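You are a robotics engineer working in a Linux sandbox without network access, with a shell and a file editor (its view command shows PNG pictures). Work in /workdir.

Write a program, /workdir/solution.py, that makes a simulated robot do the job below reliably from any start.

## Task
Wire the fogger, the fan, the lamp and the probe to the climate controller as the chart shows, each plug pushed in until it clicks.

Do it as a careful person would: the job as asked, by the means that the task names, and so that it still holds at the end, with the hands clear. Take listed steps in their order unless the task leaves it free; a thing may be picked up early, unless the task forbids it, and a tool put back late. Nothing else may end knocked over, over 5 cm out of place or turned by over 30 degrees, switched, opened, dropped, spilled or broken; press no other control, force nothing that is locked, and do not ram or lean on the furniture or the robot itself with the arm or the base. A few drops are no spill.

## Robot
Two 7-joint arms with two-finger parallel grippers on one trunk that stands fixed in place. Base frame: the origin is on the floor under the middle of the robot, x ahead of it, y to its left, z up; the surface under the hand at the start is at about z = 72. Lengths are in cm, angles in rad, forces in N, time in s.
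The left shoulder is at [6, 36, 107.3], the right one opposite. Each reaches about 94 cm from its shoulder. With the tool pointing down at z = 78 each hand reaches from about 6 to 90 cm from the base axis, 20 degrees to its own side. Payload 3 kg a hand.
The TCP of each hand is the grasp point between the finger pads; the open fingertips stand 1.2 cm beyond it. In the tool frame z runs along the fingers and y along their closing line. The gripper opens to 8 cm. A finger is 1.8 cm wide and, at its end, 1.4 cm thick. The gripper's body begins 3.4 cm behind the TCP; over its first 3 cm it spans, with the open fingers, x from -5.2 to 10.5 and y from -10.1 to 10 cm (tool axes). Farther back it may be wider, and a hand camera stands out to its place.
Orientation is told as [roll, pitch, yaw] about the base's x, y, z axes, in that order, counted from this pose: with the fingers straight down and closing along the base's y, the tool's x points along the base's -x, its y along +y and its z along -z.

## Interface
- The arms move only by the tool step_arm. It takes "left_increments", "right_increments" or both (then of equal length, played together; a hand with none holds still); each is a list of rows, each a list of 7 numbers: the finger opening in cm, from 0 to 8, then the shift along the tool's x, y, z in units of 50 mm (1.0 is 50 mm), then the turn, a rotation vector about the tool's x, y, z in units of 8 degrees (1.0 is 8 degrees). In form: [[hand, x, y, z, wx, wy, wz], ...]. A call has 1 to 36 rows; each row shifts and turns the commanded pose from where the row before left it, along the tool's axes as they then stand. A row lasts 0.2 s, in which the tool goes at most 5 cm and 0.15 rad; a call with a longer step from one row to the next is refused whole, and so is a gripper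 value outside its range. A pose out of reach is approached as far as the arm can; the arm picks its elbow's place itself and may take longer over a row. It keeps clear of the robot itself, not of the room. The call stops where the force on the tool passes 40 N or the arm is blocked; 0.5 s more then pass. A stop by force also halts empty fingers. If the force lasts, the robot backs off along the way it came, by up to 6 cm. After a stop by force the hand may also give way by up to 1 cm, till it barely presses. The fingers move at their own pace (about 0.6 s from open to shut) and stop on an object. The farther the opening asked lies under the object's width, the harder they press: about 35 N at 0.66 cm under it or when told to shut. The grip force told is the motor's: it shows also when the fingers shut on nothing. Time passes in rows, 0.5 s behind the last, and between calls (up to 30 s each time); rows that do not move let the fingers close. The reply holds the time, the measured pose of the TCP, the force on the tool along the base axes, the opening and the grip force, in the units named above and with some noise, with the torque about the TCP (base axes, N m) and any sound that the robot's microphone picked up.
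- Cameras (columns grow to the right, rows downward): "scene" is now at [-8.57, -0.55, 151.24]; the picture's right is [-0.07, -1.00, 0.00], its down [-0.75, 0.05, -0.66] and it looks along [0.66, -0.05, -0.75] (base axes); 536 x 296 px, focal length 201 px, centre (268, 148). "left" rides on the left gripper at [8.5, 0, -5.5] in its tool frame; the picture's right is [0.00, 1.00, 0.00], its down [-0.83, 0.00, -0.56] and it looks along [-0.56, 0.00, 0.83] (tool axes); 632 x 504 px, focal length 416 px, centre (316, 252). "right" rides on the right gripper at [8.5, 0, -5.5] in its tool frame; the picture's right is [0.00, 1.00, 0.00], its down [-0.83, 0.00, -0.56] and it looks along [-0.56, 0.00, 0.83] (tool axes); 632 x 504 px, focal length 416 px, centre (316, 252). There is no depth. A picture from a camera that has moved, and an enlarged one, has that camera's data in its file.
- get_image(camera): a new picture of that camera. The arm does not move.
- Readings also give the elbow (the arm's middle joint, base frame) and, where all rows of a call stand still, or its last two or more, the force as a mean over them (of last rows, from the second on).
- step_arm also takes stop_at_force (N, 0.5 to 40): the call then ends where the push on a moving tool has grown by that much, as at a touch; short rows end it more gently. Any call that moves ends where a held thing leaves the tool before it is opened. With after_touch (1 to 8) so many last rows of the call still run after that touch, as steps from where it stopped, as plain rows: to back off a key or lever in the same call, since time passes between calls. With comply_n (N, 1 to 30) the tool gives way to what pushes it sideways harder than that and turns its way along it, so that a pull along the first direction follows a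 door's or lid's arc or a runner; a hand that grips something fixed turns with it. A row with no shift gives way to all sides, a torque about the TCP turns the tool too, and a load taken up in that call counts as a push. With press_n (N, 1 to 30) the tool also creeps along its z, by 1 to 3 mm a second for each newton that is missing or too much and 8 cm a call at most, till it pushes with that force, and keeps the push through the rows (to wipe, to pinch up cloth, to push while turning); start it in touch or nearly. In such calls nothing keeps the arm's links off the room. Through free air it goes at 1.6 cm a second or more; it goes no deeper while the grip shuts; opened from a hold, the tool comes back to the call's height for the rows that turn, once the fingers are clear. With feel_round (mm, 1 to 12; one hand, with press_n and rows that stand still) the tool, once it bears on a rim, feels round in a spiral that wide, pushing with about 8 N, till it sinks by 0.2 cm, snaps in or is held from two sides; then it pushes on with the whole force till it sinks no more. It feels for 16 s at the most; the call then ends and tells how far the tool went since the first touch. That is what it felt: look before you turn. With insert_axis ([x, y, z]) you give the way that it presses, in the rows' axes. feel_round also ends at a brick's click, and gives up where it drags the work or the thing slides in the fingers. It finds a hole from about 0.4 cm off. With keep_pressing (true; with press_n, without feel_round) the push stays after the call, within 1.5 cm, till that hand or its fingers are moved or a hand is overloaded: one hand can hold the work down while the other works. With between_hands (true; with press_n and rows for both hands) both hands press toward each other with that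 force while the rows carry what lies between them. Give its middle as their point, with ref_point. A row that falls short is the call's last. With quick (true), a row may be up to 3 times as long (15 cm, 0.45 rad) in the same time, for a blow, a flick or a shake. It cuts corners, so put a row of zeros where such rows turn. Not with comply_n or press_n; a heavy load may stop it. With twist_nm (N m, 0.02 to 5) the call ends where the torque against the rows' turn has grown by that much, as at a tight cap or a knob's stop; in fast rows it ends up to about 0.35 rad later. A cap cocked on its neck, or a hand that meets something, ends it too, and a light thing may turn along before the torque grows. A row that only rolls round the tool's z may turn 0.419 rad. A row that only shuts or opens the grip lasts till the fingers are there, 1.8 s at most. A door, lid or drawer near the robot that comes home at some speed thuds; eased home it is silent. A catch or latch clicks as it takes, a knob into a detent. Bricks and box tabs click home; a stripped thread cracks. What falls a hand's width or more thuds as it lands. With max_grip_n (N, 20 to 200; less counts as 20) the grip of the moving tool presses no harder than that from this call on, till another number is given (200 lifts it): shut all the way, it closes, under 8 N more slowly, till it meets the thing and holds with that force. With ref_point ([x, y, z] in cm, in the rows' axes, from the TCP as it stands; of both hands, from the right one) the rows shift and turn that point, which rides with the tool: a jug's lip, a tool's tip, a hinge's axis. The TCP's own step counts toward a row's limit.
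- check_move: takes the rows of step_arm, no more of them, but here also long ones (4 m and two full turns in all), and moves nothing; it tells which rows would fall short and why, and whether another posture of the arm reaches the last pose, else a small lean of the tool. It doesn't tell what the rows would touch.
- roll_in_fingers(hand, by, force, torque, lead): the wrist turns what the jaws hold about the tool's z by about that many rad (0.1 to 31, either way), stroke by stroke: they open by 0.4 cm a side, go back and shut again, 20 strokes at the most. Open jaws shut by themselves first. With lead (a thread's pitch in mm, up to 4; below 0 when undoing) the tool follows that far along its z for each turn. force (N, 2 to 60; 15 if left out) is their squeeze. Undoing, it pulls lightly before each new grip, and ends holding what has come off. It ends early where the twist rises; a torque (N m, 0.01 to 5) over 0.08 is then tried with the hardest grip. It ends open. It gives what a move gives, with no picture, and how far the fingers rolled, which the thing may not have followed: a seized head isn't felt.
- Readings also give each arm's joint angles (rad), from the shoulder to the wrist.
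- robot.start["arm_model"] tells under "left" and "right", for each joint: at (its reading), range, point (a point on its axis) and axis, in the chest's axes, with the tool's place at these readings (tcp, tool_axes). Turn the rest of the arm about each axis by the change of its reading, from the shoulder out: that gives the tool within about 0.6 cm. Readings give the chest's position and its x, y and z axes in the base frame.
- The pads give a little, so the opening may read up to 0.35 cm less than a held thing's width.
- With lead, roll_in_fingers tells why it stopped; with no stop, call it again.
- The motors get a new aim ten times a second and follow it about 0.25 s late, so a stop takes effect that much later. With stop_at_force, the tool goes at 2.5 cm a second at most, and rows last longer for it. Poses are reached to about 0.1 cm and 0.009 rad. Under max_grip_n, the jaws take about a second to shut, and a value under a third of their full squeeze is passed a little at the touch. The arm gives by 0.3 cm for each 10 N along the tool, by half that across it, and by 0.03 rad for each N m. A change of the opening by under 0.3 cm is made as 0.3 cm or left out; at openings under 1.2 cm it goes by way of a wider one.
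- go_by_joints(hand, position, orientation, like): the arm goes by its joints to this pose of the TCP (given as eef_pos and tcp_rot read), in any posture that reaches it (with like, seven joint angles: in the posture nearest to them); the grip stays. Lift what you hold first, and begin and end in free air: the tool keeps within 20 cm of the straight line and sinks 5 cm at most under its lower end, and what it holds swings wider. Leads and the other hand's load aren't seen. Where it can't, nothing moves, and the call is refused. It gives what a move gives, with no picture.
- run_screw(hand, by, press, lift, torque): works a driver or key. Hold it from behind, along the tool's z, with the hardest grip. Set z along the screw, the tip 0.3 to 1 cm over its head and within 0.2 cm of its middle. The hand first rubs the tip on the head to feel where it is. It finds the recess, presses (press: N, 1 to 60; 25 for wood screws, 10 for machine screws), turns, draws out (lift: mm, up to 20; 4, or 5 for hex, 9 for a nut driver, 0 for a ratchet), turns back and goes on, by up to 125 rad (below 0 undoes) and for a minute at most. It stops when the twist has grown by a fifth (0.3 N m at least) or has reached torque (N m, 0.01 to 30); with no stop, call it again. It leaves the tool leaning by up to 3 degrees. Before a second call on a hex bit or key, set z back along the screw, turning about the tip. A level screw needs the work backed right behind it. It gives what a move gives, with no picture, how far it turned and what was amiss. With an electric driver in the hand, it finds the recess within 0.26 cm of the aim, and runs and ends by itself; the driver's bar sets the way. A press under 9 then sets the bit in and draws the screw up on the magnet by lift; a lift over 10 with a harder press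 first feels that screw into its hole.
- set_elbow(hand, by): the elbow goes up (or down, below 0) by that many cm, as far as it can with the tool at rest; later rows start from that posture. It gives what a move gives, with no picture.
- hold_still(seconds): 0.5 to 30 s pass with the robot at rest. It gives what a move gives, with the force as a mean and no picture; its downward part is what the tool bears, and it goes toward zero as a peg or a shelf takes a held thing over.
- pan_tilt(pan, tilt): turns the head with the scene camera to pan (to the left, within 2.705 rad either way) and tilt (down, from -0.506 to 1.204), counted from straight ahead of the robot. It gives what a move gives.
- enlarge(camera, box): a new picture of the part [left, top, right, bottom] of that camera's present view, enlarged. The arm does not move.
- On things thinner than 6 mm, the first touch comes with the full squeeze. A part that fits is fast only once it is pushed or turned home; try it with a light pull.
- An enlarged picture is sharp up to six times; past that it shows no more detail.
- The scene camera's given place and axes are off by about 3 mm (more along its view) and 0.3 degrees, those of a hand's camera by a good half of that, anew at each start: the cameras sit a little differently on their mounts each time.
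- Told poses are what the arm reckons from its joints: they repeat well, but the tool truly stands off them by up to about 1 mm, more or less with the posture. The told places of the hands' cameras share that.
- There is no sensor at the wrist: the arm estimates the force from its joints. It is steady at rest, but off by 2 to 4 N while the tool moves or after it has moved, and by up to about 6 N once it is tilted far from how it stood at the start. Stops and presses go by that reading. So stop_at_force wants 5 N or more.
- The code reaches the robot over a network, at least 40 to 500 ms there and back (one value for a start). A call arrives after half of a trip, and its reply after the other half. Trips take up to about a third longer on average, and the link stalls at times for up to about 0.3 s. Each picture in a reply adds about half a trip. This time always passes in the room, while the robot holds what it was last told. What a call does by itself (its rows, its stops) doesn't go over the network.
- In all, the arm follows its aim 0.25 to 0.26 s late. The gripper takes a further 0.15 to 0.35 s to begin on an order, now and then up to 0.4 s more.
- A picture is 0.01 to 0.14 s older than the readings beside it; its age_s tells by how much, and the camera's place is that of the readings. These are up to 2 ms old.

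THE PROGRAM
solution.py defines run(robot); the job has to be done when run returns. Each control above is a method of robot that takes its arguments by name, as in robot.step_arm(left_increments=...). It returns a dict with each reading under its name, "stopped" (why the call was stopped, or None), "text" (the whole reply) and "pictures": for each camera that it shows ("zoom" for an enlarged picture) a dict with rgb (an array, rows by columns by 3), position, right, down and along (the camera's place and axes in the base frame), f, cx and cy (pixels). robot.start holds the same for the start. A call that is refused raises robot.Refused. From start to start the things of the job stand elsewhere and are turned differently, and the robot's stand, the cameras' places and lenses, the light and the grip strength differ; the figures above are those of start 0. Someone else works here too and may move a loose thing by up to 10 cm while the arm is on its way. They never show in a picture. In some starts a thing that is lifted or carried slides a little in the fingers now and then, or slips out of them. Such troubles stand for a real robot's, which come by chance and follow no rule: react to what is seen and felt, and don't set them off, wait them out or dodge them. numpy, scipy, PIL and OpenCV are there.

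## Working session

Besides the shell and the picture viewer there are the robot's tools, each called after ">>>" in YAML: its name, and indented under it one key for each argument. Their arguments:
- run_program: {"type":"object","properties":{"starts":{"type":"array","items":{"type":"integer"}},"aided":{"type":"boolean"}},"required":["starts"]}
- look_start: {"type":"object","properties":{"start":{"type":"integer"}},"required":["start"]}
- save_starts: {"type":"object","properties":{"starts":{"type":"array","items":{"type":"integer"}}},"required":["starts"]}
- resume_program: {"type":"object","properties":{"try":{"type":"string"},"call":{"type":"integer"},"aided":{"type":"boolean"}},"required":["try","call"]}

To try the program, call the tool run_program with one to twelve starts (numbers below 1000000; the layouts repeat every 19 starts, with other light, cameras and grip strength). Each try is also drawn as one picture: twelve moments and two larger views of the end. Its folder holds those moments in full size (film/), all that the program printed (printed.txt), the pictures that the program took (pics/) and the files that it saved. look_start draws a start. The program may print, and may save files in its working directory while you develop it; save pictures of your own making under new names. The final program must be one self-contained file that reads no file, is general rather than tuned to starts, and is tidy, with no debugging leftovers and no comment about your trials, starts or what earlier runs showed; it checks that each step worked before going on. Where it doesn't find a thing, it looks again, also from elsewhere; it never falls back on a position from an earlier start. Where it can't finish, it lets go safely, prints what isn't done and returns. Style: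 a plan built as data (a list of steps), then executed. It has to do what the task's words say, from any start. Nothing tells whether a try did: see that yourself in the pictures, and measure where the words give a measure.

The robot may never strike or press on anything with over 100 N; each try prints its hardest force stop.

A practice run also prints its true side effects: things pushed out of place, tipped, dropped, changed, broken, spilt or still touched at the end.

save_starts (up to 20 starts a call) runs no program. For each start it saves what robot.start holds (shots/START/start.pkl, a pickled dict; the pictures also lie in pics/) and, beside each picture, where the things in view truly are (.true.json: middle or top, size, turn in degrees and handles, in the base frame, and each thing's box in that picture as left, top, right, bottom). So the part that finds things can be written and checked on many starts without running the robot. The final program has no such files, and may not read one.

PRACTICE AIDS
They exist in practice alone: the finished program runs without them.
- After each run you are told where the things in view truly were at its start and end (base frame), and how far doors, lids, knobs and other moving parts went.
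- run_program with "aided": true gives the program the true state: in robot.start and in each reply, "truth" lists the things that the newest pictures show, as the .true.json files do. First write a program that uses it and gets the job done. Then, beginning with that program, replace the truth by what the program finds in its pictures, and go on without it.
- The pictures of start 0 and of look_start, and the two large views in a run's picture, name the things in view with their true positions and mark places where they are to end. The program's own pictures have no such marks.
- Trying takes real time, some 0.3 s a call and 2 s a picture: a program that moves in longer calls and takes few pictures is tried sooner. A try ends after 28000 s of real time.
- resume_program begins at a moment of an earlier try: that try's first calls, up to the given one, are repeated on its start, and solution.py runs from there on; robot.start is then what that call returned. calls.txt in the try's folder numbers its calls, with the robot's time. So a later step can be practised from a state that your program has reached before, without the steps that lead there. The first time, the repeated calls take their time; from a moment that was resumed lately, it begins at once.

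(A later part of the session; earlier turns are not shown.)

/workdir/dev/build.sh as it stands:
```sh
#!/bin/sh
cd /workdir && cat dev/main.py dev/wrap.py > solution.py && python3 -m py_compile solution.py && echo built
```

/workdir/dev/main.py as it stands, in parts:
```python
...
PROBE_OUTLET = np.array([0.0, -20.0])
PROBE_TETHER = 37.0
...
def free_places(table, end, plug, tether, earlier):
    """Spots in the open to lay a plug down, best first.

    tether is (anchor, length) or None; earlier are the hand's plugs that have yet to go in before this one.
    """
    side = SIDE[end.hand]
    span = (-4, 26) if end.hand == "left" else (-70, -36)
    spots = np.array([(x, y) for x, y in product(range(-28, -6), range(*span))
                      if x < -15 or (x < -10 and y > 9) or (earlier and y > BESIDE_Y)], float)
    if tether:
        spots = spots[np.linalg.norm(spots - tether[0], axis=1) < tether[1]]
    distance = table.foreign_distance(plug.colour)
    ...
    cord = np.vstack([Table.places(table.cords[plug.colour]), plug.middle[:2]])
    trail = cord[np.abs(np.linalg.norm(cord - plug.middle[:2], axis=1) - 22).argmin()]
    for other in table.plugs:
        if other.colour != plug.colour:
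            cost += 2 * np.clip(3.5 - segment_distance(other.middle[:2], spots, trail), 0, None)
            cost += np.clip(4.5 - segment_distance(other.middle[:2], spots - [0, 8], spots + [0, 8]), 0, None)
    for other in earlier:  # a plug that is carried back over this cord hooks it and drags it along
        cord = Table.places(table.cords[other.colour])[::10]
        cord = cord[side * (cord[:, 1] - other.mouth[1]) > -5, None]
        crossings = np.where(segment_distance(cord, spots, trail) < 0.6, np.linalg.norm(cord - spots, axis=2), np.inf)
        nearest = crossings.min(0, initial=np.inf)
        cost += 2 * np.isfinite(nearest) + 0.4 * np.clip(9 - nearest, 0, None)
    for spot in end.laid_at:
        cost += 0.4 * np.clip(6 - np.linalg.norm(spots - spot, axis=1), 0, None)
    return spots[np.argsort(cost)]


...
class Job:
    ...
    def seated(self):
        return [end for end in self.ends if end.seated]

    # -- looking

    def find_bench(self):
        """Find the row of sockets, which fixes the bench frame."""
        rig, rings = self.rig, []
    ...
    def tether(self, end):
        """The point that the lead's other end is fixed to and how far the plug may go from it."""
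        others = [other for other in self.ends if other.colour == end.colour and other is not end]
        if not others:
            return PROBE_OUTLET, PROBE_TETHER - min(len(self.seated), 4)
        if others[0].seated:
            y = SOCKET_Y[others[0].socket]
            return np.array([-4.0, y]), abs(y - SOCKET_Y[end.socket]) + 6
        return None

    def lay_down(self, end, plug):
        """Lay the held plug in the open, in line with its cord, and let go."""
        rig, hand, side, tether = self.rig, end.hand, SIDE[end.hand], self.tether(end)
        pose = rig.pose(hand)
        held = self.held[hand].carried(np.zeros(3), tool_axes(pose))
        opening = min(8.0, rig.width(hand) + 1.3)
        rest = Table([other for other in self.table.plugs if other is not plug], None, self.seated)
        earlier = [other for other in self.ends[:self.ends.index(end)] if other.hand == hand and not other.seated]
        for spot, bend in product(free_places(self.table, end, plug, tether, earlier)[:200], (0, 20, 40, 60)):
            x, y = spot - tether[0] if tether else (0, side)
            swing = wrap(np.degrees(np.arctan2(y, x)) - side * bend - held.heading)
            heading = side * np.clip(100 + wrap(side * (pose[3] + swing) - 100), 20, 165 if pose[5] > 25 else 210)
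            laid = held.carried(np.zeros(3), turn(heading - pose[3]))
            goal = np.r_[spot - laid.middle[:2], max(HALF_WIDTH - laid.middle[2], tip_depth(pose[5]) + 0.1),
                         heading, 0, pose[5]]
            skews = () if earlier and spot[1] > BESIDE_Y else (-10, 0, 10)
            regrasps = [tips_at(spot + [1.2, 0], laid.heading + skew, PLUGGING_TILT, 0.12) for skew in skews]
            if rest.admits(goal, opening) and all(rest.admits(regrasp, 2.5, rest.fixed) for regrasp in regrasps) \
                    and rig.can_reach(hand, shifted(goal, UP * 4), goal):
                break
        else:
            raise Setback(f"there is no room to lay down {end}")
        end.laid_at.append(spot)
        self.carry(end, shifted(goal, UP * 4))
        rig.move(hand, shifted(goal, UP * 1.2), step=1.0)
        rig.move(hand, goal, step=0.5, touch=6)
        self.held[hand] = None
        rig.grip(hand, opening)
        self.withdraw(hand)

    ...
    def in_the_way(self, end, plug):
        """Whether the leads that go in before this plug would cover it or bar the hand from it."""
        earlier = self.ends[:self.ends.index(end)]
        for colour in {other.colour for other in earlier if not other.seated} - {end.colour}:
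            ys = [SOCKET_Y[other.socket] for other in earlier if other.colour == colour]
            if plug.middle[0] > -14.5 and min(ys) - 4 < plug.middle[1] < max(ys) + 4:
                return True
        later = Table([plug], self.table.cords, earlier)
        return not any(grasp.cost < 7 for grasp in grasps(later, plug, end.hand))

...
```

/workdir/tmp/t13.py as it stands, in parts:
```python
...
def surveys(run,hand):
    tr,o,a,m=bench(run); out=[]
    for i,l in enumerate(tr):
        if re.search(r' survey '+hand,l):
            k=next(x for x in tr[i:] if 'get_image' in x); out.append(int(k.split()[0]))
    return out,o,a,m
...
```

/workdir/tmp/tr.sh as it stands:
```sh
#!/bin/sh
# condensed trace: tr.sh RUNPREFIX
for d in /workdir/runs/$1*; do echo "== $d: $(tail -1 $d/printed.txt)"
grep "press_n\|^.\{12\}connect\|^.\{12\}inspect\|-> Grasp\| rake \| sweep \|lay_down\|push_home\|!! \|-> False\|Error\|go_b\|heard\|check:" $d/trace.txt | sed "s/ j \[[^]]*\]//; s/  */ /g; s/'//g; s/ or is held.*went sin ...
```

View /workdir/tmp/a.png

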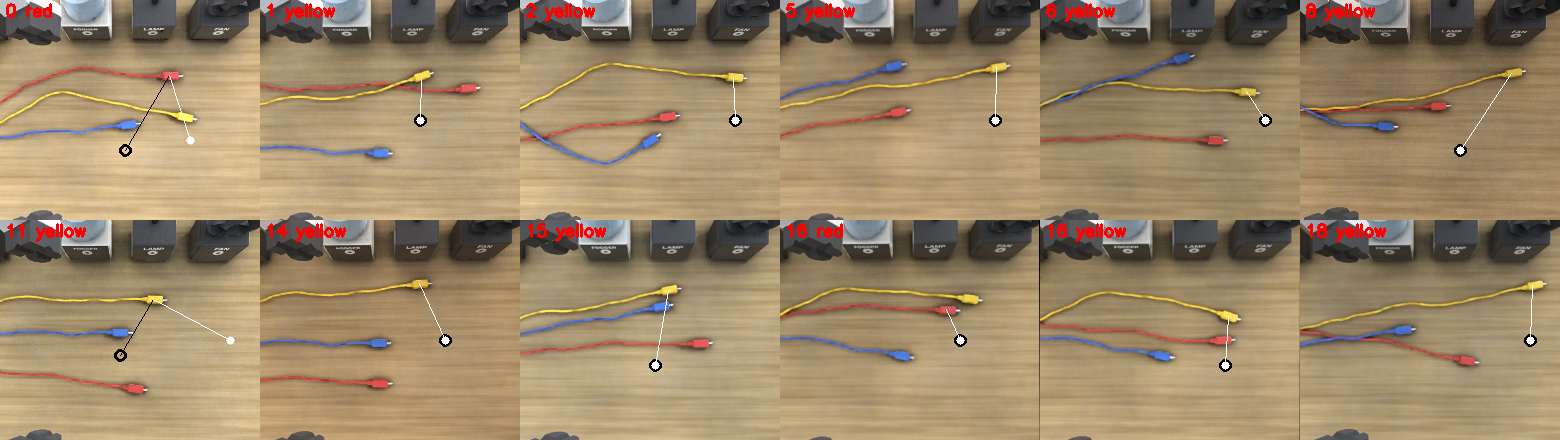

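```bash
cd /workdir; python3 - <<'EOF'
p='/workdir/dev/main.py'
s=open(p).read()
def sub(a,b):
    global s
    assert s.count(a)==1,a
    s=s.replace(a,b)
sub("""        earlier = [other for other in self.ends[:self.ends.index(end)] if other.hand == hand and not other.seated]
""","""        earlier = [other for other in self.due_before(end) if other.hand == hand == "left"]
""")
sub("earlier are the hand's plugs that have yet to go in before this one.","earlier are the plugs that go into the controller before this one.")
sub("cord = cord[side * (cord[:, 1] - other.mouth[1]) > -5, None]","cord = cord[cord[:, 1] > other.mouth[1] - 5, None]")
sub("""        return [end for end in self.ends if end.seated]

""","""        return [end for end in self.ends if end.seated]

    def due_before(self, end):
        return [other for other in self.ends[:self.ends.index(end)] if not other.seated]

""")
sub("for colour in {other.colour for other in earlier if not other.seated} - {end.colour}:","for colour in {other.colour for other in self.due_before(end)} - {end.colour}:")
open(p,'w').write(s)
EOF
sh dev/build.sh; awk 'length>120' dev/main.py; python3 -c "
for s in (3021,3032,3027,3025,3030,3015,3016,3017,3018,3019,3020): print(s,s%19,end='; ')"
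```

```text
built
3021 0; 3032 11; 3027 6; 3025 4; 3030 9; 3015 13; 3016 14; 3017 15; 3018 16; 3019 17; 3020 18; 
```

>>> run_program:
  starts: [3021,3032,3027,3025,3030,3051]
  aided: true

```text
start 3021: the program ran to its end; ended at 513 s after 380 calls; force stops 0; side effects: none; picture: runs/020_start3021/film.png
truly, at the start (base frame, cm): blue lead middle [53.8, 3.8, 72.2]; blue plug middle [56.6, -24.6, 72.7], turned -174.0 degrees; yellow lead middle [62.0, -4.5, 72.3]; yellow plug middle [66.5, 27.0, 72.7], turned -7.0 degrees; yellow plug middle [58.1, -36.2, 72.7], turned 172.0 degrees; red lead middle [65.6, 2.4, 72.2]; red plug middle [60.0, 37.3, 72.7], turned 5.0 degrees; red plug middle [70.7, -32.6, 72.7], turned -171.0 degrees; green lead middle [69.4, 13.7, 72.4]; green plug middle [72.5, 30.1, 72.7], turned -4.0 degrees
truly, at the end (base frame, cm): blue lead middle [62.8, 3.6, 73.3]; blue plug middle [71.9, 25.5, 76.0], turned -88.0 degrees; blue plug middle [72.0, -17.0, 76.0], turned -90.0 degrees; yellow lead middle [62.1, -4.1, 73.4]; yellow plug middle [71.9, 20.5, 76.0], turned -89.0 degrees; yellow plug middle [72.0, -29.0, 76.0], turned -90.0 degrees; red lead middle [62.6, -11.0, 73.4]; red plug middle [72.0, 15.5, 76.0], turned -90.0 degrees; red plug middle [72.0, -40.9, 76.0], turned -90.0 degrees; green lead middle [65.9, 16.0, 73.5]; green plug middle [72.2, 30.5, 76.0], turned -90.0 degrees
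sim 512 s, real 755 s, 380 calls

start 3032: the program ran to its end; ended at 650 s after 364 calls; force stops 0; side effects: none; picture: runs/020_start3032/film.png
truly, at the start (base frame, cm): blue lead middle [49.1, -4.6, 72.3]; blue plug middle [49.0, -33.1, 72.7], turned 179.0 degrees; yellow lead middle [57.2, -13.5, 72.2]; yellow plug middle [61.0, 18.1, 72.7], turned -14.0 degrees; yellow plug middle [55.3, -45.4, 72.7], turned 177.0 degrees; red lead middle [43.7, -1.2, 72.3]; red plug middle [37.9, -36.1, 72.7], turned 173.0 degrees; green lead middle [60.6, 7.8, 72.4]; green plug middle [57.0, 21.6, 72.7], turned -5.0 degrees; wiring chart middle [88.8, -15.6, 90.3], turned -99.0 degrees
truly, at the end (base frame, cm): blue lead middle [52.4, -6.4, 73.6]; blue plug middle [62.0, 15.5, 76.0], turned -89.0 degrees; blue plug middle [62.0, -26.9, 76.0], turned -92.0 degrees; yellow lead middle [52.1, -13.5, 73.7]; yellow plug middle [62.0, 10.5, 76.0], turned -90.0 degrees; yellow plug middle [61.9, -38.9, 76.1], turned -91.0 degrees; red lead middle [51.8, -22.8, 73.3]; red plug middle [62.0, 5.5, 76.0], turned -107.0 degrees; red plug middle [62.0, -51.0, 76.0], turned -90.0 degrees; green lead middle [59.3, 6.9, 75.6]; green plug middle [62.2, 20.5, 76.0], turned -91.0 degrees; wiring chart middle [88.8, -15.6, 90.3], turned -99.0 degrees
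Trying again: a cord holds back the green plug for the PROBE socket
sim 647 s, real 907 s, 364 calls

start 3027: the program ran to its end; ended at 490 s after 377 calls; force stops 0; side effects: none; picture: runs/020_start3027/film.png
truly, at the start (base frame, cm): blue lead middle [54.7, -0.1, 72.3]; blue plug middle [48.5, 27.7, 72.7], turned 11.0 degrees; blue plug middle [60.2, -27.9, 72.7], turned -168.0 degrees; yellow lead middle [55.6, -10.7, 72.2]; yellow plug middle [58.8, 20.9, 72.7], turned 1.0 degrees; yellow plug middle [53.5, -42.4, 72.7], turned 178.0 degrees; red lead middle [44.2, 1.1, 72.2]; red plug middle [44.3, 36.6, 72.7], turned 0.0 degrees; red plug middle [44.0, -34.4, 72.7], turned 180.0 degrees; green lead middle [61.3, 19.4, 72.4]; green plug middle [61.4, 41.3, 72.7], turned 2.0 degrees; wiring chart middle [87.6, -5.7, 90.3], turned -79.0 degrees
truly, at the end (base frame, cm): blue lead middle [52.4, 4.1, 73.4]; blue plug middle [62.0, 25.5, 76.0], turned -89.0 degrees; blue plug middle [62.0, -17.0, 76.0], turned -90.0 degrees; yellow lead middle [51.7, -4.3, 73.6]; yellow plug middle [62.0, 20.5, 76.0], turned -90.0 degrees; yellow plug middle [62.0, -28.9, 76.0], turned -91.0 degrees; red lead middle [51.9, -12.9, 73.3]; red plug middle [62.0, 15.5, 76.0], turned -89.0 degrees; red plug middle [62.0, -41.0, 76.0], turned -91.0 degrees; green lead middle [55.8, 17.1, 73.1]; green plug middle [62.2, 30.5, 76.0], turned -90.0 degrees; wiring chart middle [87.6, -5.7, 90.3], turned -79.0 degrees
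sim 489 s, real 672 s, 377 calls

start 3025: the program ran to its end; ended at 393 s after 280 calls; force stops 0; side effects: none; picture: runs/020_start3025/film.png
truly, at the start (base frame, cm): blue lead middle [47.8, -7.9, 72.2]; blue plug middle [41.9, 19.9, 72.7], turned 8.0 degrees; blue plug middle [54.0, -35.7, 72.7], turned -167.0 degrees; yellow lead middle [48.3, -21.9, 72.3]; yellow plug middle [52.2, 9.3, 72.7], turned 4.0 degrees; yellow plug middle [46.5, -53.5, 72.7], turned 173.0 degrees; red lead middle [46.0, -2.7, 72.3]; red plug middle [48.9, 32.4, 72.7], turned -5.0 degrees; red plug middle [42.7, -37.9, 72.7], turned 175.0 degrees; green lead middle [59.2, -2.2, 72.3]; green plug middle [62.2, 16.1, 72.7], turned -6.0 degrees
truly, at the end (base frame, cm): blue lead middle [57.7, -11.1, 73.4]; blue plug middle [67.0, 10.5, 76.0], turned -89.0 degrees; blue plug middle [67.0, -31.9, 76.0], turned -91.0 degrees; yellow lead middle [57.3, -19.8, 73.4]; yellow plug middle [67.0, 5.5, 76.0], turned -89.0 degrees; yellow plug middle [67.0, -44.0, 76.0], turned -91.0 degrees; red lead middle [57.3, -26.5, 73.4]; red plug middle [66.9, 0.5, 76.0], turned -90.0 degrees; red plug middle [67.0, -56.0, 76.0], turned -91.0 degrees; green lead middle [60.2, 0.5, 73.2]; green plug middle [67.2, 15.5, 76.0], turned -90.0 degrees
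sim 392 s, real 655 s, 280 calls

start 3030: the program ran to its end; ended at 483 s after 362 calls; force stops 0; side effects: none; picture: runs/020_start3030/film.png
truly, at the start (base frame, cm): blue lead middle [56.7, 6.2, 72.2]; blue plug middle [59.7, 34.5, 72.7], turned -8.0 degrees; blue plug middle [54.3, -22.2, 72.7], turned 176.0 degrees; yellow lead middle [46.0, 0.7, 72.2]; yellow plug middle [46.2, 32.7, 72.7], turned 0.0 degrees; red lead middle [38.3, 15.2, 72.2]; red plug middle [44.9, 50.1, 72.7], turned -11.0 degrees; red plug middle [31.6, -19.6, 72.7], turned 169.0 degrees; green lead middle [60.8, 23.6, 72.4]; green plug middle [57.2, 37.8, 72.7], turned -23.0 degrees; wiring chart middle [88.0, 5.3, 90.3], turned -70.0 degrees
truly, at the end (base frame, cm): blue lead middle [52.5, 9.2, 73.5]; blue plug middle [62.0, 30.5, 76.0], turned -89.0 degrees; blue plug middle [62.0, -12.0, 76.0], turned -90.0 degrees; yellow lead middle [51.6, 0.7, 73.6]; yellow plug middle [61.9, 25.5, 76.0], turned -89.0 degrees; yellow plug middle [61.9, -23.9, 76.0], turned -92.0 degrees; red lead middle [51.6, -7.6, 73.3]; red plug middle [62.0, 20.5, 76.0], turned -90.0 degrees; red plug middle [62.0, -35.9, 76.0], turned -91.0 degrees; green lead middle [61.6, 24.0, 73.1]; green plug middle [62.2, 35.6, 76.0], turned -92.0 degrees
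Trying again: the fingers missed the green plug for the PROBE socket
Trying again: a cord holds back the green plug for the PROBE socket
sim 483 s, real 616 s, 362 calls

start 3051: the program ran to its end; ended at 653 s after 392 calls; force stops 0; side effects: none; picture: runs/020_start3051/film.png
truly, at the start (base frame, cm): blue lead middle [49.1, -4.6, 72.3]; blue plug middle [48.1, 23.8, 72.7], turned 6.0 degrees; blue plug middle [49.0, -33.1, 72.7], turned 179.0 degrees; yellow lead middle [57.2, -13.5, 72.2]; yellow plug middle [61.0, 18.2, 72.7], turned -14.0 degrees; yellow plug middle [55.3, -45.4, 72.7], turned 177.0 degrees; red lead middle [43.7, -1.1, 72.3]; red plug middle [51.5, 33.5, 72.7], turned -13.0 degrees; red plug middle [37.9, -36.1, 72.7], turned 173.0 degrees; green lead middle [60.6, 7.8, 72.4]; green plug middle [57.0, 21.6, 72.7], turned -4.0 degrees; wiring chart middle [88.8, -15.6, 90.3], turned -99.0 degrees
truly, at the end (base frame, cm): blue lead middle [52.4, -6.4, 73.5]; blue plug middle [61.9, 15.5, 76.0], turned -89.0 degrees; blue plug middle [62.0, -26.9, 76.0], turned -91.0 degrees; yellow lead middle [52.0, -13.6, 73.7]; yellow plug middle [62.0, 10.5, 76.0], turned -90.0 degrees; yellow plug middle [61.9, -38.9, 76.1], turned -92.0 degrees; red lead middle [51.9, -22.6, 73.3]; red plug middle [62.0, 5.5, 75.9], turned -167.0 degrees; red plug middle [62.0, -51.0, 76.0], turned -90.0 degrees; green lead middle [57.5, 6.8, 75.0]; green plug middle [62.2, 20.5, 76.0], turned -90.0 degrees; wiring chart middle [88.8, -15.6, 90.3], turned -99.0 degrees
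Trying again: a cord holds back the green plug for the PROBE socket
sim 650 s, real 970 s, 392 calls
```

```bash
cd /workdir; sh tmp/tr.sh 020_start3051 140 | grep -v -E "Grasp|go_b"; python3 - <<'EOF'
import sys; sys.path[:0]=['/workdir/dev','/workdir/tmp']
import t13; print(t13.surveys('020_start3051','left')[0])
EOF
tail -12 runs/020_start3051/trace.txt | cut -c1-120
```

```text
== /workdir/runs/020_start3051: sim 650 s, real 970 s, 392 calls
 38 53.3 lay_down green/left Plug(green [-6.53 8.49 0.7] [85.24 0 -0] q0.75)
 42 59.8 !! a cord holds back the green plug for the PROBE socket
 59 89.7 lay_down green/left Plug(green [-6.21 9.98 0.7] [90 0 0] q0.81)
 71 111.8 rake yellow/left Plug(yellow [-3.45 5.37 0.7] [83.58 0 0] q1.00)
 83 132.5 rake yellow/left Plug(yellow [-6.99 5.51 0.7] [91.28 0 0] q1.00)
 103 166.6 lay_down yellow/left Plug(yellow [-10.88 5.27 0.7] [98.12 0 0] q1.00)
 126 204.8 lay_down yellow/right Plug(yellow [-8.31 -46.97 0.7] [-85.97 0 -0] q1.00)
 137 222.5 connect blue/left
 158 260.8 . step l 10 {25, fr: 3} [-2.92 2.77 5.54 -2.39 -0.97 42.52] F [-1.8, 0.6, -0.7] w 1.3 el 116: [0.51, 0.09, 0.21]
 159 263.1 . step l 7 {30} [-2.7 2.71 5.29 -1.66 -0.85 45.1] F [-30.3, 4.1, 1.9] w 1.3 el 116 heard: snap
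 167 275.3 connect blue/right
 189 309.8 . step r 10 {25, fr: 3} [-2.37 -39.64 4.87 -0.1 -15.25 44.46] F [-2.0, 0.1, -1.1] w 1.33 el 59: [0.69, 0.01, 0.08] heard: snap
 202 331.1 connect red/left
 223 371.8 . step l 10 {25, fr: 3} [-2.74 -7.39 4.94 0.45 0.17 43.09] F [-0.9, 1.0, -4.0] w 1.3 el 109: [0.62, 0.04, 0.17] heard: snap
 230 383.0 connect red/right
 254 422.7 . step r 10 {25, fr: 3} [-2.33 -63.89 5 -0.16 0.37 44.81] F [-2.2, 0.4, -1.3] w 1.33 el 25: [0.71, -0.03, 0.07] heard: snap
 270 448.3 connect yellow/left
 282 468.6 lay_down yellow/left Plug(yellow [-7.28 14.81 0.7] [75.12 0 -0] q0.89)
 310 522.6 . step l 10 {25, fr: 3} [-3.01 -2.4 4.97 0.7 0.4 45.49] F [-1.3, 2.0, -2.2] w 1.33 el 113: [0.35, 0.0, 0.05]
 311 524.3 . step l 4 {30} [-2.59 -2.39 4.97 0.66 0.49 45.09] F [-24.4, 6.1, 4.1] w 1.33 el 113 heard: snap
 318 535.7 connect yellow/right
 340 575.5 . step r 10 {25, fr: 3} [-2.33 -51.49 5.12 -1.45 -15.63 42.17] F [-1.0, 1.1, -0.6] w 1.33 el 51: [0.69, 0.1, 0.29] heard: snap
 348 587.5 connect green/left
 369 623.9 . step l 10 {25, fr: 3} [-3.68 7.66 4.86 -0.47 0.16 45.78] F [0.0, 2.3, -4.8] w 1.33 el 115: [0.61, -0.02, 0.37]
 370 625.5 . step l 4 {30} [-3.67 7.66 4.86 -0.35 0.28 45.21] F [-30.8, 5.4, 2.3] w 1.33 el 115 
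 371 628.1 . step l 9 {30} [-2.95 7.63 4.38 -0.51 0.43 50.88] F [-31.3, 3.0, 4.1] w 1.33 el 114 heard: snap
 380 642.2 inspect
[29, 50, 70, 82, 94, 114, 140, 199, 205, 267, 273, 293, 351]
 390  650.5         -> Plug(blue [-1.52 -39.94 3.85] [-0.57 -4.59 0.02] q0.85)
 390  650.5       -> True
 390  650.5     is_home red/right View
 391  650.5         . enlarge {'camera': 'right', 'box': [165, 108, 275, 195]}
 391  650.5       plug_at_socket View red/right
 391  650.5         -> Plug(red [-1.45 -64.07 3.87] [-0.23 -1.19 -0] q0.87)
 391  650.5       -> True
 391  650.5     is_home yellow/right View
 392  650.5         . enlarge {'camera': 'right', 'box': [167, 257, 277, 344]}
 392  650.5       plug_at_socket View yellow/right
 392  650.5         -> Plug(yellow [-1.56 -51.94 3.81] [-2.17 -12.32 0.12] q0.97)
 392  650.5       -> True
```

```bash
cd /workdir; python3 tmp/pics.py 020_start3051 36 50 70 114 205 267 351 366 383; awk '($1>=36 && $1<=42)||($1>=59&&$1<=66)' runs/020_start3051/trace.txt | sed -E 's/ j \[[^]]*\]//; s/ +/ /g' | grep -E "step|carry|held" | cut -c1-150
```

```text
 36 53.3 . step l 2 {'stop_at_force': 10.0} [-6.73 8.71 6.15 40.14 -0.2 45.21] F [-1.5, 0.9, -3.5] w 1.33 el 118 
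 37 53.3 measure_held left View
 38 53.3 held Plug(green [-5.94 9.23 5.74] [39.13 -0 -0] q0.82) rel Plug(green [0.95 -0.11 -0.41] [-1.01 0.2 -0.21] q0.82) TRUE-est [0.16 0.25 0.06] y
 39 53.3 carry green/left [-7.78 14.44 5.58 42.32 0 45.21]
 41 58.4 . step l 4 {'stop_at_force': 10.0} [-7.66 13.4 5.67 41.92 -0.08 44.86] F [1.9, -5.4, -2.3] w 1.33 el 120 ommanded pose now lies on the row's 
 42 59.8 . step l 3 [-6.74 8.94 6.07 40.57 0 45.61] F [-0.9, 0.9, -3.1] w 1.33 el 118 
 59 89.7 held Plug(green [-5.97 9.8 5.69] [125.75 0 -0.1] q0.77) rel Plug(green [-0.08 -0.18 -0.26] [0.76 -0.6 44.73] q0.77) TRUE-est [-0.31 0.08 -0.0
 60 89.7 carry green/left [-24.29 5.05 5.3 132.87 0 0.17]
 62 99.8 . step l 11 {'stop_at_force': 10.0} [-24.25 5.02 5.31 132.87 0 -0.06] F [1.3, 0.4, -1.1] w 1.4 el 119 
 63 101.2 . step l 3 [-24.28 5.06 2.43 132.87 0 -0.06] F [1.6, -0.8, -0.3] w 1.4 el 118 
 64 103.0 . step l 3 {'stop_at_force': 6} [-24.27 5.01 1.37 132.87 0 -0] F [-0.2, -0.9, -0.9] w 1.4 el 117 ommanded pose now lies on the row's line, a
 65 104.6 . step l 2 [-24.28 5.03 1.35 132.87 0 -0] F [0.3, -0.9, -0.1] w 2.7 el 117 
 66 106.7 . step l 6 [-24.24 5.04 9.04 132.87 -0.11 0.63] F [-1.3, -0.3, -3.8] w 2.7 el 121 
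```

View /workdir/tmp/a.png

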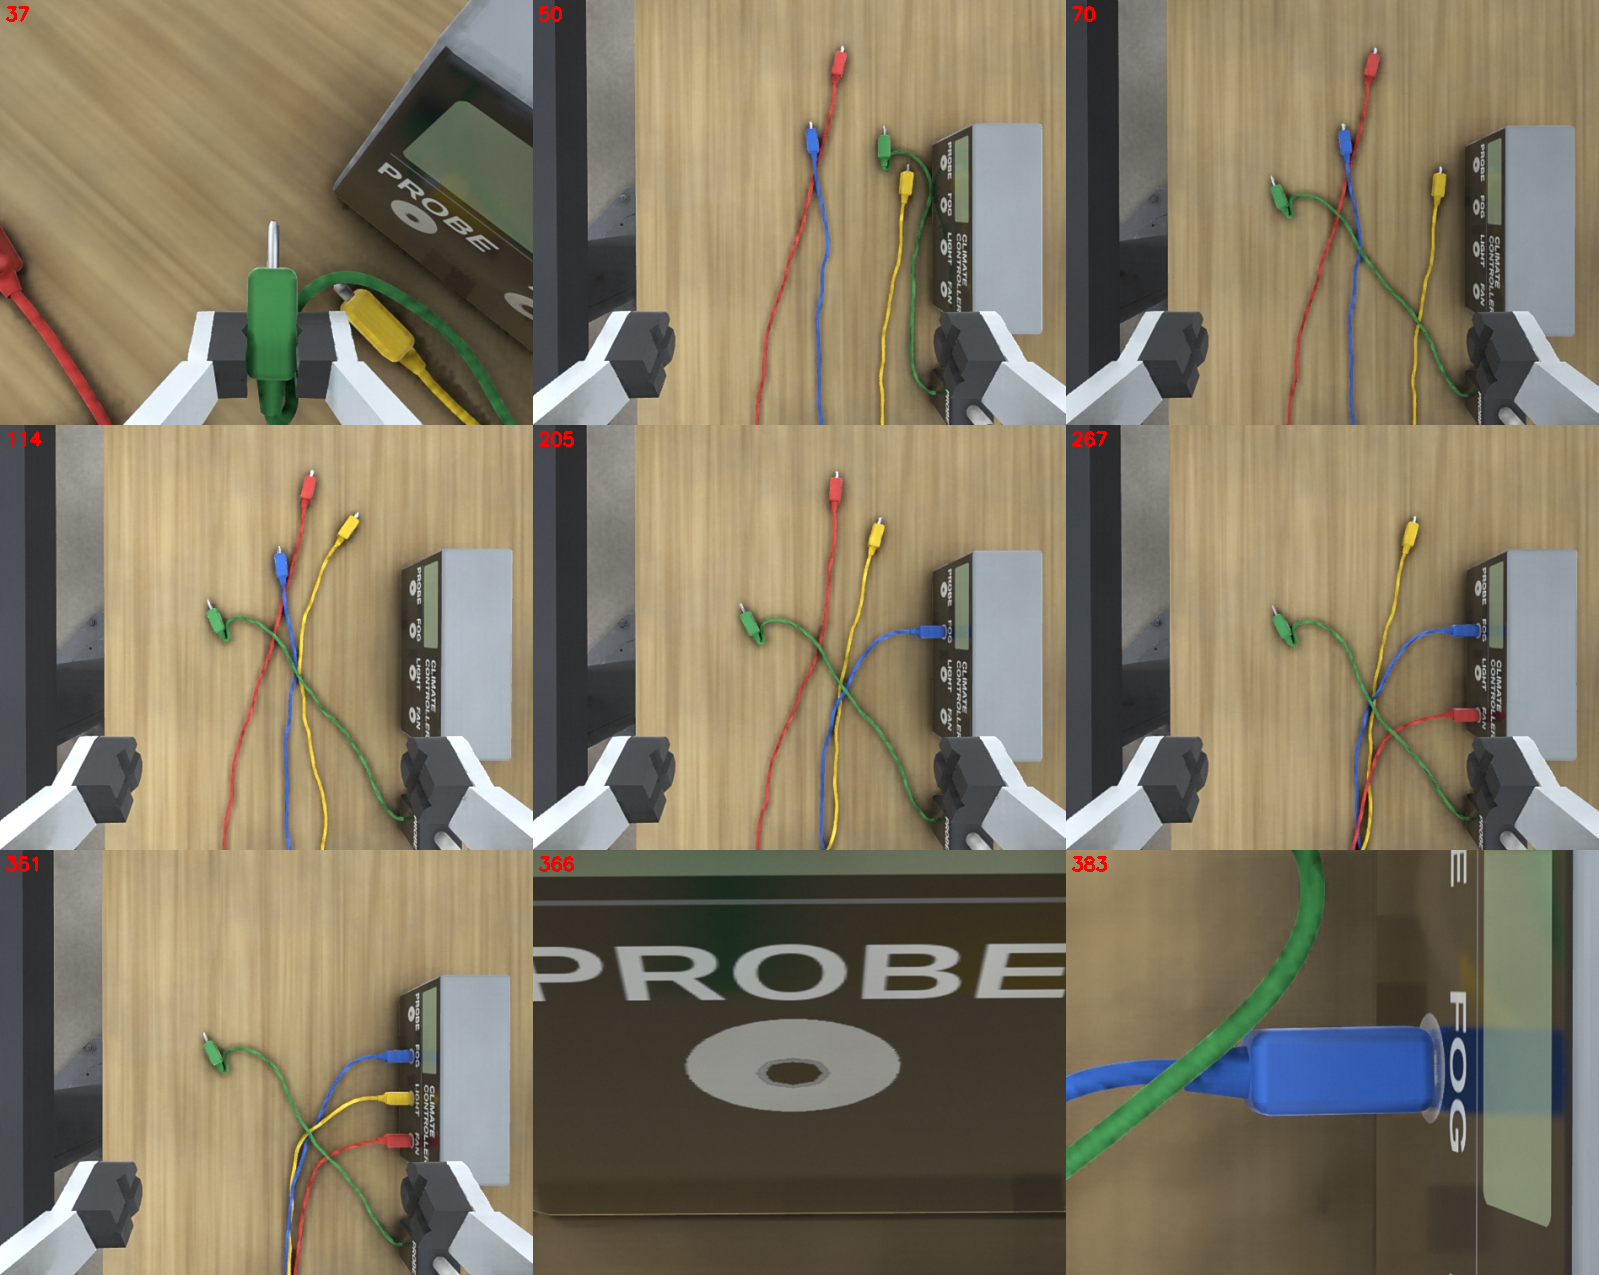

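```bash
cd /workdir; python3 - <<'EOF'
p='/workdir/dev/main.py'
s=open(p).read()
def sub(a,b):
    global s
    assert s.count(a)==1,a
    s=s.replace(a,b)
sub("""        if not others:
            return PROBE_OUTLET, PROBE_TETHER - min(len(self.seated), 4)
""","""        if not others:  # kinks and other leads take up some of the cord
            return PROBE_OUTLET, PROBE_TETHER - 4 * bool(self.seated or end.laid_at)
""")
open(p,'w').write(s)
EOF
sh dev/build.sh; cp dev/main.py dev/main_v6.py
```

```text
built
```

>>> run_program:
  starts: [3015,3016,3017,3018,3019,3020,3070,3068,3040,3023]

```text
start 3015: the program ran to its end; ended at 389 s after 276 calls; force stops 0; side effects: none; picture: runs/021_start3015/film.png
truly, at the start (base frame, cm): blue lead middle [41.7, 4.0, 72.4]; blue plug middle [48.7, -23.1, 72.9], turned -173.0 degrees; yellow lead middle [47.6, -12.3, 72.2]; yellow plug middle [46.9, -44.2, 72.7], turned 179.0 degrees; red lead middle [41.5, -1.0, 72.2]; green lead middle [60.0, 12.4, 72.3]; green plug middle [58.5, 32.6, 72.7], turned 7.0 degrees
truly, at the end (base frame, cm): blue lead middle [52.4, -0.9, 73.5]; blue plug middle [62.0, 20.5, 76.0], turned -89.0 degrees; blue plug middle [62.0, -21.9, 76.0], turned -92.0 degrees; yellow lead middle [51.7, -9.4, 73.6]; yellow plug middle [61.9, 15.5, 76.0], turned -89.0 degrees; yellow plug middle [62.0, -34.0, 76.0], turned -90.0 degrees; red lead middle [51.8, -17.7, 73.3]; red plug middle [62.0, 10.5, 76.0], turned -89.0 degrees; red plug middle [62.0, -46.0, 76.0], turned -90.0 degrees; green lead middle [55.9, 10.4, 73.0]; green plug middle [62.2, 25.5, 76.0], turned -90.0 degrees
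sim 388 s, real 511 s, 276 calls

start 3016: the program ran to its end; ended at 536 s after 365 calls; force stops 0; side effects: none; picture: runs/021_start3016/film.png
truly, at the start (base frame, cm): blue lead middle [57.3, 16.4, 72.2]; blue plug middle [57.6, 44.8, 72.7], turned -1.0 degrees; blue plug middle [56.8, -12.1, 72.7], turned 179.0 degrees; yellow lead middle [68.7, -1.5, 72.2]; yellow plug middle [68.7, 30.4, 72.7], turned 0.0 degrees; yellow plug middle [68.8, -33.5, 72.7], turned -180.0 degrees; red lead middle [50.2, 23.3, 72.2]; red plug middle [51.3, 58.7, 72.7], turned -2.0 degrees; red plug middle [48.9, -12.2, 72.7], turned 178.0 degrees; green lead middle [72.9, 30.4, 72.5]; green plug middle [74.6, 52.2, 72.7], turned 0.0 degrees
truly, at the end (base frame, cm): blue lead middle [62.3, 14.3, 73.5]; blue plug middle [72.0, 35.5, 76.0], turned -90.0 degrees; blue plug middle [72.0, -6.9, 76.0], turned -91.0 degrees; yellow lead middle [62.4, 5.5, 73.3]; yellow plug middle [71.9, 30.5, 76.0], turned -89.0 degrees; yellow plug middle [71.9, -18.9, 76.1], turned -91.0 degrees; red lead middle [62.0, -2.6, 73.4]; red plug middle [71.9, 25.5, 76.0], turned -89.0 degrees; red plug middle [72.0, -30.9, 76.0], turned -91.0 degrees; green lead middle [66.2, 27.9, 73.4]; green plug middle [72.2, 40.5, 76.0], turned -90.0 degrees
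sim 535 s, real 722 s, 365 calls

start 3017: the program ran to its end; ended at 453 s after 337 calls; force stops 0; side effects: none; picture: runs/021_start3017/film.png
truly, at the start (base frame, cm): blue lead middle [48.8, 0.7, 72.3]; blue plug middle [43.4, 28.6, 72.7], turned 9.0 degrees; blue plug middle [54.0, -27.3, 72.7], turned -170.0 degrees; yellow lead middle [58.6, -13.1, 72.2]; yellow plug middle [57.9, 18.9, 72.7], turned 1.0 degrees; yellow plug middle [59.4, -45.0, 72.7], turned -179.0 degrees; red lead middle [45.8, 0.5, 72.2]; red plug middle [44.7, 36.0, 72.7], turned 3.0 degrees; red plug middle [46.8, -34.9, 72.7], turned -178.0 degrees; green lead middle [60.2, 17.5, 72.3]; green plug middle [59.1, 37.5, 72.7], turned -2.0 degrees
truly, at the end (base frame, cm): blue lead middle [52.4, 3.7, 73.6]; blue plug middle [61.9, 25.5, 76.0], turned -88.0 degrees; blue plug middle [62.0, -17.0, 76.0], turned -90.0 degrees; yellow lead middle [52.1, -3.6, 73.7]; yellow plug middle [61.9, 20.5, 76.0], turned -89.0 degrees; yellow plug middle [61.9, -28.9, 76.1], turned -91.0 degrees; red lead middle [51.5, -12.6, 73.4]; red plug middle [61.9, 15.5, 76.0], turned -89.0 degrees; red plug middle [62.0, -41.0, 76.0], turned -90.0 degrees; green lead middle [56.1, 15.6, 73.0]; green plug middle [62.2, 30.5, 76.0], turned -90.0 degrees
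sim 452 s, real 677 s, 337 calls

start 3018: the program ran to its end; ended at 559 s after 420 calls; force stops 0; side effects: none; picture: runs/021_start3018/film.png
truly, at the start (base frame, cm): blue lead middle [54.6, 8.4, 72.2]; blue plug middle [59.3, 36.4, 72.7], turned -6.0 degrees; blue plug middle [49.0, -19.5, 72.7], turned 169.0 degrees; yellow lead middle [63.2, -1.8, 72.2]; yellow plug middle [62.2, 30.2, 72.7], turned 2.0 degrees; yellow plug middle [64.2, -33.7, 72.7], turned -178.0 degrees; red lead middle [59.7, 8.3, 72.2]; red plug middle [61.0, 43.8, 72.7], turned 1.0 degrees; red plug middle [58.1, -27.2, 72.7], turned 177.0 degrees; green lead middle [65.4, 22.7, 72.3]; green plug middle [65.0, 43.5, 72.7], turned 3.0 degrees; wiring chart middle [86.5, -2.1, 90.3], turned -73.0 degrees
truly, at the end (base frame, cm): blue lead middle [57.6, 8.7, 73.5]; blue plug middle [66.9, 30.4, 76.0], turned -88.0 degrees; blue plug middle [66.9, -12.0, 75.9], turned -91.0 degrees; yellow lead middle [57.5, 0.6, 73.5]; yellow plug middle [66.9, 25.5, 76.0], turned -89.0 degrees; yellow plug middle [67.0, -24.0, 76.0], turned -91.0 degrees; red lead middle [57.6, -6.3, 73.1]; red plug middle [66.9, 20.5, 76.0], turned -89.0 degrees; red plug middle [67.0, -35.9, 76.0], turned -92.0 degrees; green lead middle [60.8, 20.5, 73.0]; green plug middle [67.2, 35.5, 76.0], turned -90.0 degrees; wiring chart middle [86.5, -2.1, 90.3], turned -73.0 degrees
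sim 558 s, real 789 s, 420 calls

start 3019: the program ran to its end; ended at 485 s after 348 calls; force stops 0; side effects: none; picture: runs/021_start3019/film.png
truly, at the start (base frame, cm): blue lead middle [49.3, 5.7, 72.2]; blue plug middle [51.1, 34.1, 72.7], turned -4.0 degrees; blue plug middle [47.3, -22.7, 72.7], turned 176.0 degrees; yellow lead middle [60.9, -11.3, 72.2]; yellow plug middle [61.8, 20.6, 72.7], turned -2.0 degrees; yellow plug middle [60.0, -43.3, 72.7], turned 178.0 degrees; red lead middle [58.0, -0.9, 72.2]; red plug middle [59.3, 34.5, 72.7], turned -2.0 degrees; red plug middle [56.6, -36.4, 72.7], turned 178.0 degrees; green lead middle [65.8, 13.7, 72.3]; green plug middle [64.3, 35.1, 72.7], turned 3.0 degrees
truly, at the end (base frame, cm): blue lead middle [57.5, -1.1, 73.6]; blue plug middle [67.0, 20.5, 76.0], turned -89.0 degrees; blue plug middle [67.0, -22.0, 76.0], turned -90.0 degrees; yellow lead middle [57.4, -9.2, 73.5]; yellow plug middle [66.9, 15.5, 76.0], turned -90.0 degrees; yellow plug middle [67.0, -34.0, 76.0], turned -91.0 degrees; red lead middle [56.9, -16.8, 73.2]; red plug middle [67.0, 10.5, 76.0], turned -90.0 degrees; red plug middle [66.9, -46.0, 76.0], turned -91.0 degrees; green lead middle [60.6, 11.6, 73.1]; green plug middle [67.2, 25.5, 76.0], turned -90.0 degrees
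sim 483 s, real 691 s, 348 calls

start 3020: the program ran to its end; ended at 842 s after 532 calls; force stops 1, the hardest at 58 N; side effects: none; picture: runs/021_start3020/film.png
truly, at the start (base frame, cm): blue lead middle [51.2, -1.0, 72.3]; blue plug middle [49.2, 27.3, 72.7], turned 5.0 degrees; blue plug middle [54.3, -29.2, 72.7], turned -174.0 degrees; yellow lead middle [57.5, -23.8, 72.2]; yellow plug middle [51.9, 7.6, 72.7], turned 1.0 degrees; yellow plug middle [63.1, -55.2, 72.7], turned -170.0 degrees; red lead middle [55.3, -7.2, 72.3]; red plug middle [62.1, 27.4, 72.7], turned -11.0 degrees; red plug middle [48.2, -41.8, 72.7], turned 168.0 degrees; green lead middle [65.0, 8.5, 72.4]; green plug middle [69.5, 28.6, 72.7], turned 5.0 degrees; wiring chart middle [90.1, -16.8, 90.3], turned -70.0 degrees
truly, at the end (base frame, cm): blue lead middle [57.5, -4.4, 74.0]; blue plug middle [66.9, 15.5, 75.9], turned -90.0 degrees; blue plug middle [66.9, -27.0, 76.0], turned -89.0 degrees; yellow lead middle [57.1, -14.7, 73.4]; yellow plug middle [66.9, 10.5, 75.9], turned -89.0 degrees; yellow plug middle [67.0, -39.0, 76.0], turned -91.0 degrees; red lead middle [57.7, -21.2, 73.2]; red plug middle [67.0, 5.5, 76.0], turned -89.0 degrees; red plug middle [67.0, -50.9, 76.0], turned -91.0 degrees; green lead middle [60.4, 6.6, 73.9]; green plug middle [67.1, 20.5, 76.0], turned -90.0 degrees; wiring chart middle [90.1, -16.8, 90.3], turned -70.0 degrees
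Trying again: the left arm was stopped: stopped in row 3 (left hand): the held thing left the tool; the commanded pose is now the measured one
Trying again: a cord holds back the yellow plug for the LIGHT socket
Trying again: the left arm was stopped: stopped in row 2 (left hand): the force on the tool passed its limit at 58 N (the readings are from after the stop); the commanded pose is now the measured one
sim 840 s, real 1222 s, 532 calls

start 3070: the program ran to its end; ended at 628 s after 396 calls; force stops 0; side effects: none; picture: runs/021_start3070/film.png
truly, at the start (base frame, cm): blue lead middle [49.1, -4.6, 72.3]; blue plug middle [48.1, 23.7, 72.7], turned 6.0 degrees; blue plug middle [49.0, -33.1, 72.7], turned 179.0 degrees; yellow lead middle [57.2, -13.5, 72.2]; yellow plug middle [61.0, 18.1, 72.7], turned -14.0 degrees; yellow plug middle [55.3, -45.4, 72.7], turned 177.0 degrees; red lead middle [43.7, -1.1, 72.3]; red plug middle [51.5, 33.4, 72.7], turned -13.0 degrees; red plug middle [37.9, -36.1, 72.7], turned 173.0 degrees; green lead middle [60.6, 7.8, 72.4]; green plug middle [57.0, 21.6, 72.7], turned -4.0 degrees; wiring chart middle [88.8, -15.6, 90.3], turned -99.0 degrees
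truly, at the end (base frame, cm): blue lead middle [54.3, -7.5, 73.6]; blue plug middle [62.0, 15.5, 76.0], turned -89.0 degrees; blue plug middle [62.0, -27.0, 76.0], turned -90.0 degrees; yellow lead middle [52.5, -13.6, 73.4]; yellow plug middle [62.0, 10.5, 76.0], turned -91.0 degrees; yellow plug middle [62.0, -38.9, 76.0], turned -92.0 degrees; red lead middle [53.1, -22.1, 73.5]; red plug middle [62.0, 5.5, 76.0], turned -46.0 degrees; red plug middle [62.0, -51.0, 76.0], turned -91.0 degrees; green lead middle [58.0, 7.4, 75.6]; green plug middle [62.2, 20.5, 75.9], turned 175.0 degrees; wiring chart middle [88.8, -15.6, 90.3], turned -99.0 degrees
Trying again: the fingers missed the yellow plug for the LIGHT socket
sim 626 s, real 1102 s, 396 calls

start 3068: the program ran to its end; ended at 503 s after 382 calls; force stops 0; side effects: none; picture: runs/021_start3068/film.png
truly, at the start (base frame, cm): blue lead middle [56.7, 6.2, 72.2]; blue plug middle [59.7, 34.5, 72.7], turned -8.0 degrees; blue plug middle [54.3, -22.2, 72.7], turned 176.0 degrees; yellow lead middle [46.0, 0.7, 72.2]; yellow plug middle [46.2, 32.7, 72.7], turned 0.0 degrees; yellow plug middle [45.9, -31.2, 72.7], turned 180.0 degrees; red lead middle [38.4, 15.2, 72.2]; red plug middle [44.9, 50.0, 72.7], turned -11.0 degrees; red plug middle [31.6, -19.6, 72.7], turned 169.0 degrees; green lead middle [60.8, 23.5, 72.4]; green plug middle [57.2, 37.8, 72.7], turned -23.0 degrees
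truly, at the end (base frame, cm): blue lead middle [52.9, 9.5, 73.4]; blue plug middle [62.0, 30.5, 76.0], turned -90.0 degrees; blue plug middle [62.0, -12.0, 76.0], turned -91.0 degrees; yellow lead middle [51.7, 0.6, 73.5]; yellow plug middle [61.9, 25.4, 76.0], turned -89.0 degrees; yellow plug middle [62.0, -24.0, 76.0], turned -91.0 degrees; red lead middle [51.7, -7.7, 73.2]; red plug middle [62.0, 20.5, 76.0], turned -90.0 degrees; red plug middle [62.0, -36.0, 76.0], turned -91.0 degrees; green lead middle [59.5, 22.6, 74.2]; green plug middle [62.2, 35.5, 76.0], turned -91.0 degrees
sim 502 s, real 691 s, 382 calls

start 3040: the program ran to its end; ended at 495 s after 385 calls; force stops 1, the hardest at 40 N; side effects: none; picture: runs/021_start3040/film.png
truly, at the start (base frame, cm): blue lead middle [53.8, 3.8, 72.2]; blue plug middle [56.6, -24.6, 72.7], turned -174.0 degrees; yellow lead middle [62.0, -4.5, 72.3]; yellow plug middle [66.5, 27.0, 72.7], turned -7.0 degrees; yellow plug middle [58.1, -36.2, 72.7], turned 172.0 degrees; red lead middle [65.6, 2.4, 72.2]; red plug middle [60.0, 37.3, 72.7], turned 5.0 degrees; red plug middle [70.7, -32.6, 72.7], turned -171.0 degrees; green lead middle [69.4, 13.7, 72.4]; green plug middle [72.5, 30.1, 72.7], turned -4.0 degrees
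truly, at the end (base frame, cm): blue lead middle [62.8, 3.6, 73.5]; blue plug middle [71.9, 25.5, 76.0], turned -89.0 degrees; blue plug middle [72.0, -17.0, 76.0], turned -90.0 degrees; yellow lead middle [62.3, -4.0, 73.3]; yellow plug middle [71.9, 20.5, 76.1], turned -89.0 degrees; yellow plug middle [71.9, -28.9, 76.0], turned -92.0 degrees; red lead middle [62.6, -11.8, 73.3]; red plug middle [72.0, 15.5, 76.0], turned -90.0 degrees; red plug middle [72.0, -40.9, 76.0], turned -91.0 degrees; green lead middle [66.0, 15.9, 73.5]; green plug middle [72.2, 30.5, 76.0], turned -90.0 degrees
Trying again: the left arm was stopped: stopped in row 13 (left hand): the force on the tool passed its limit at 40 N (the readings are from after the stop); the commanded pose is now the measured one
sim 494 s, real 744 s, 385 calls

start 3023: the program ran to its end; ended at 819 s after 519 calls; force stops 0; side effects: none; picture: runs/021_start3023/film.png
truly, at the start (base frame, cm): blue lead middle [60.8, -0.8, 72.2]; blue plug middle [60.7, 27.7, 72.7], turned 0.0 degrees; blue plug middle [60.8, -29.3, 72.7], turned -180.0 degrees; yellow lead middle [63.6, -16.6, 72.3]; yellow plug middle [63.1, 15.4, 72.7], turned -2.0 degrees; yellow plug middle [65.2, -48.5, 72.7], turned -177.0 degrees; red lead middle [48.0, 1.6, 72.2]; red plug middle [42.6, 36.7, 72.7], turned 9.0 degrees; red plug middle [53.4, -33.5, 72.7], turned -171.0 degrees; green lead middle [65.2, 12.3, 72.3]; green plug middle [65.8, 32.6, 72.7], turned 1.0 degrees
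truly, at the end (base frame, cm): blue lead middle [58.2, -1.8, 73.3]; blue plug middle [66.9, 20.5, 75.9], turned -90.0 degrees; blue plug middle [66.9, -21.9, 75.9], turned -91.0 degrees; yellow lead middle [56.7, -8.9, 73.4]; yellow plug middle [66.9, 15.5, 76.0], turned -90.0 degrees; yellow plug middle [67.0, -33.9, 76.0], turned -92.0 degrees; red lead middle [56.7, -17.6, 73.2]; red plug middle [67.0, 10.5, 76.0], turned -90.0 degrees; red plug middle [67.0, -45.9, 76.0], turned -91.0 degrees; green lead middle [60.9, 10.4, 73.0]; green plug middle [67.2, 25.5, 76.0], turned -89.0 degrees
Trying again: a cord is caught with the yellow plug for the LIGHT socket
sim 817 s, real 1192 s, 519 calls
```

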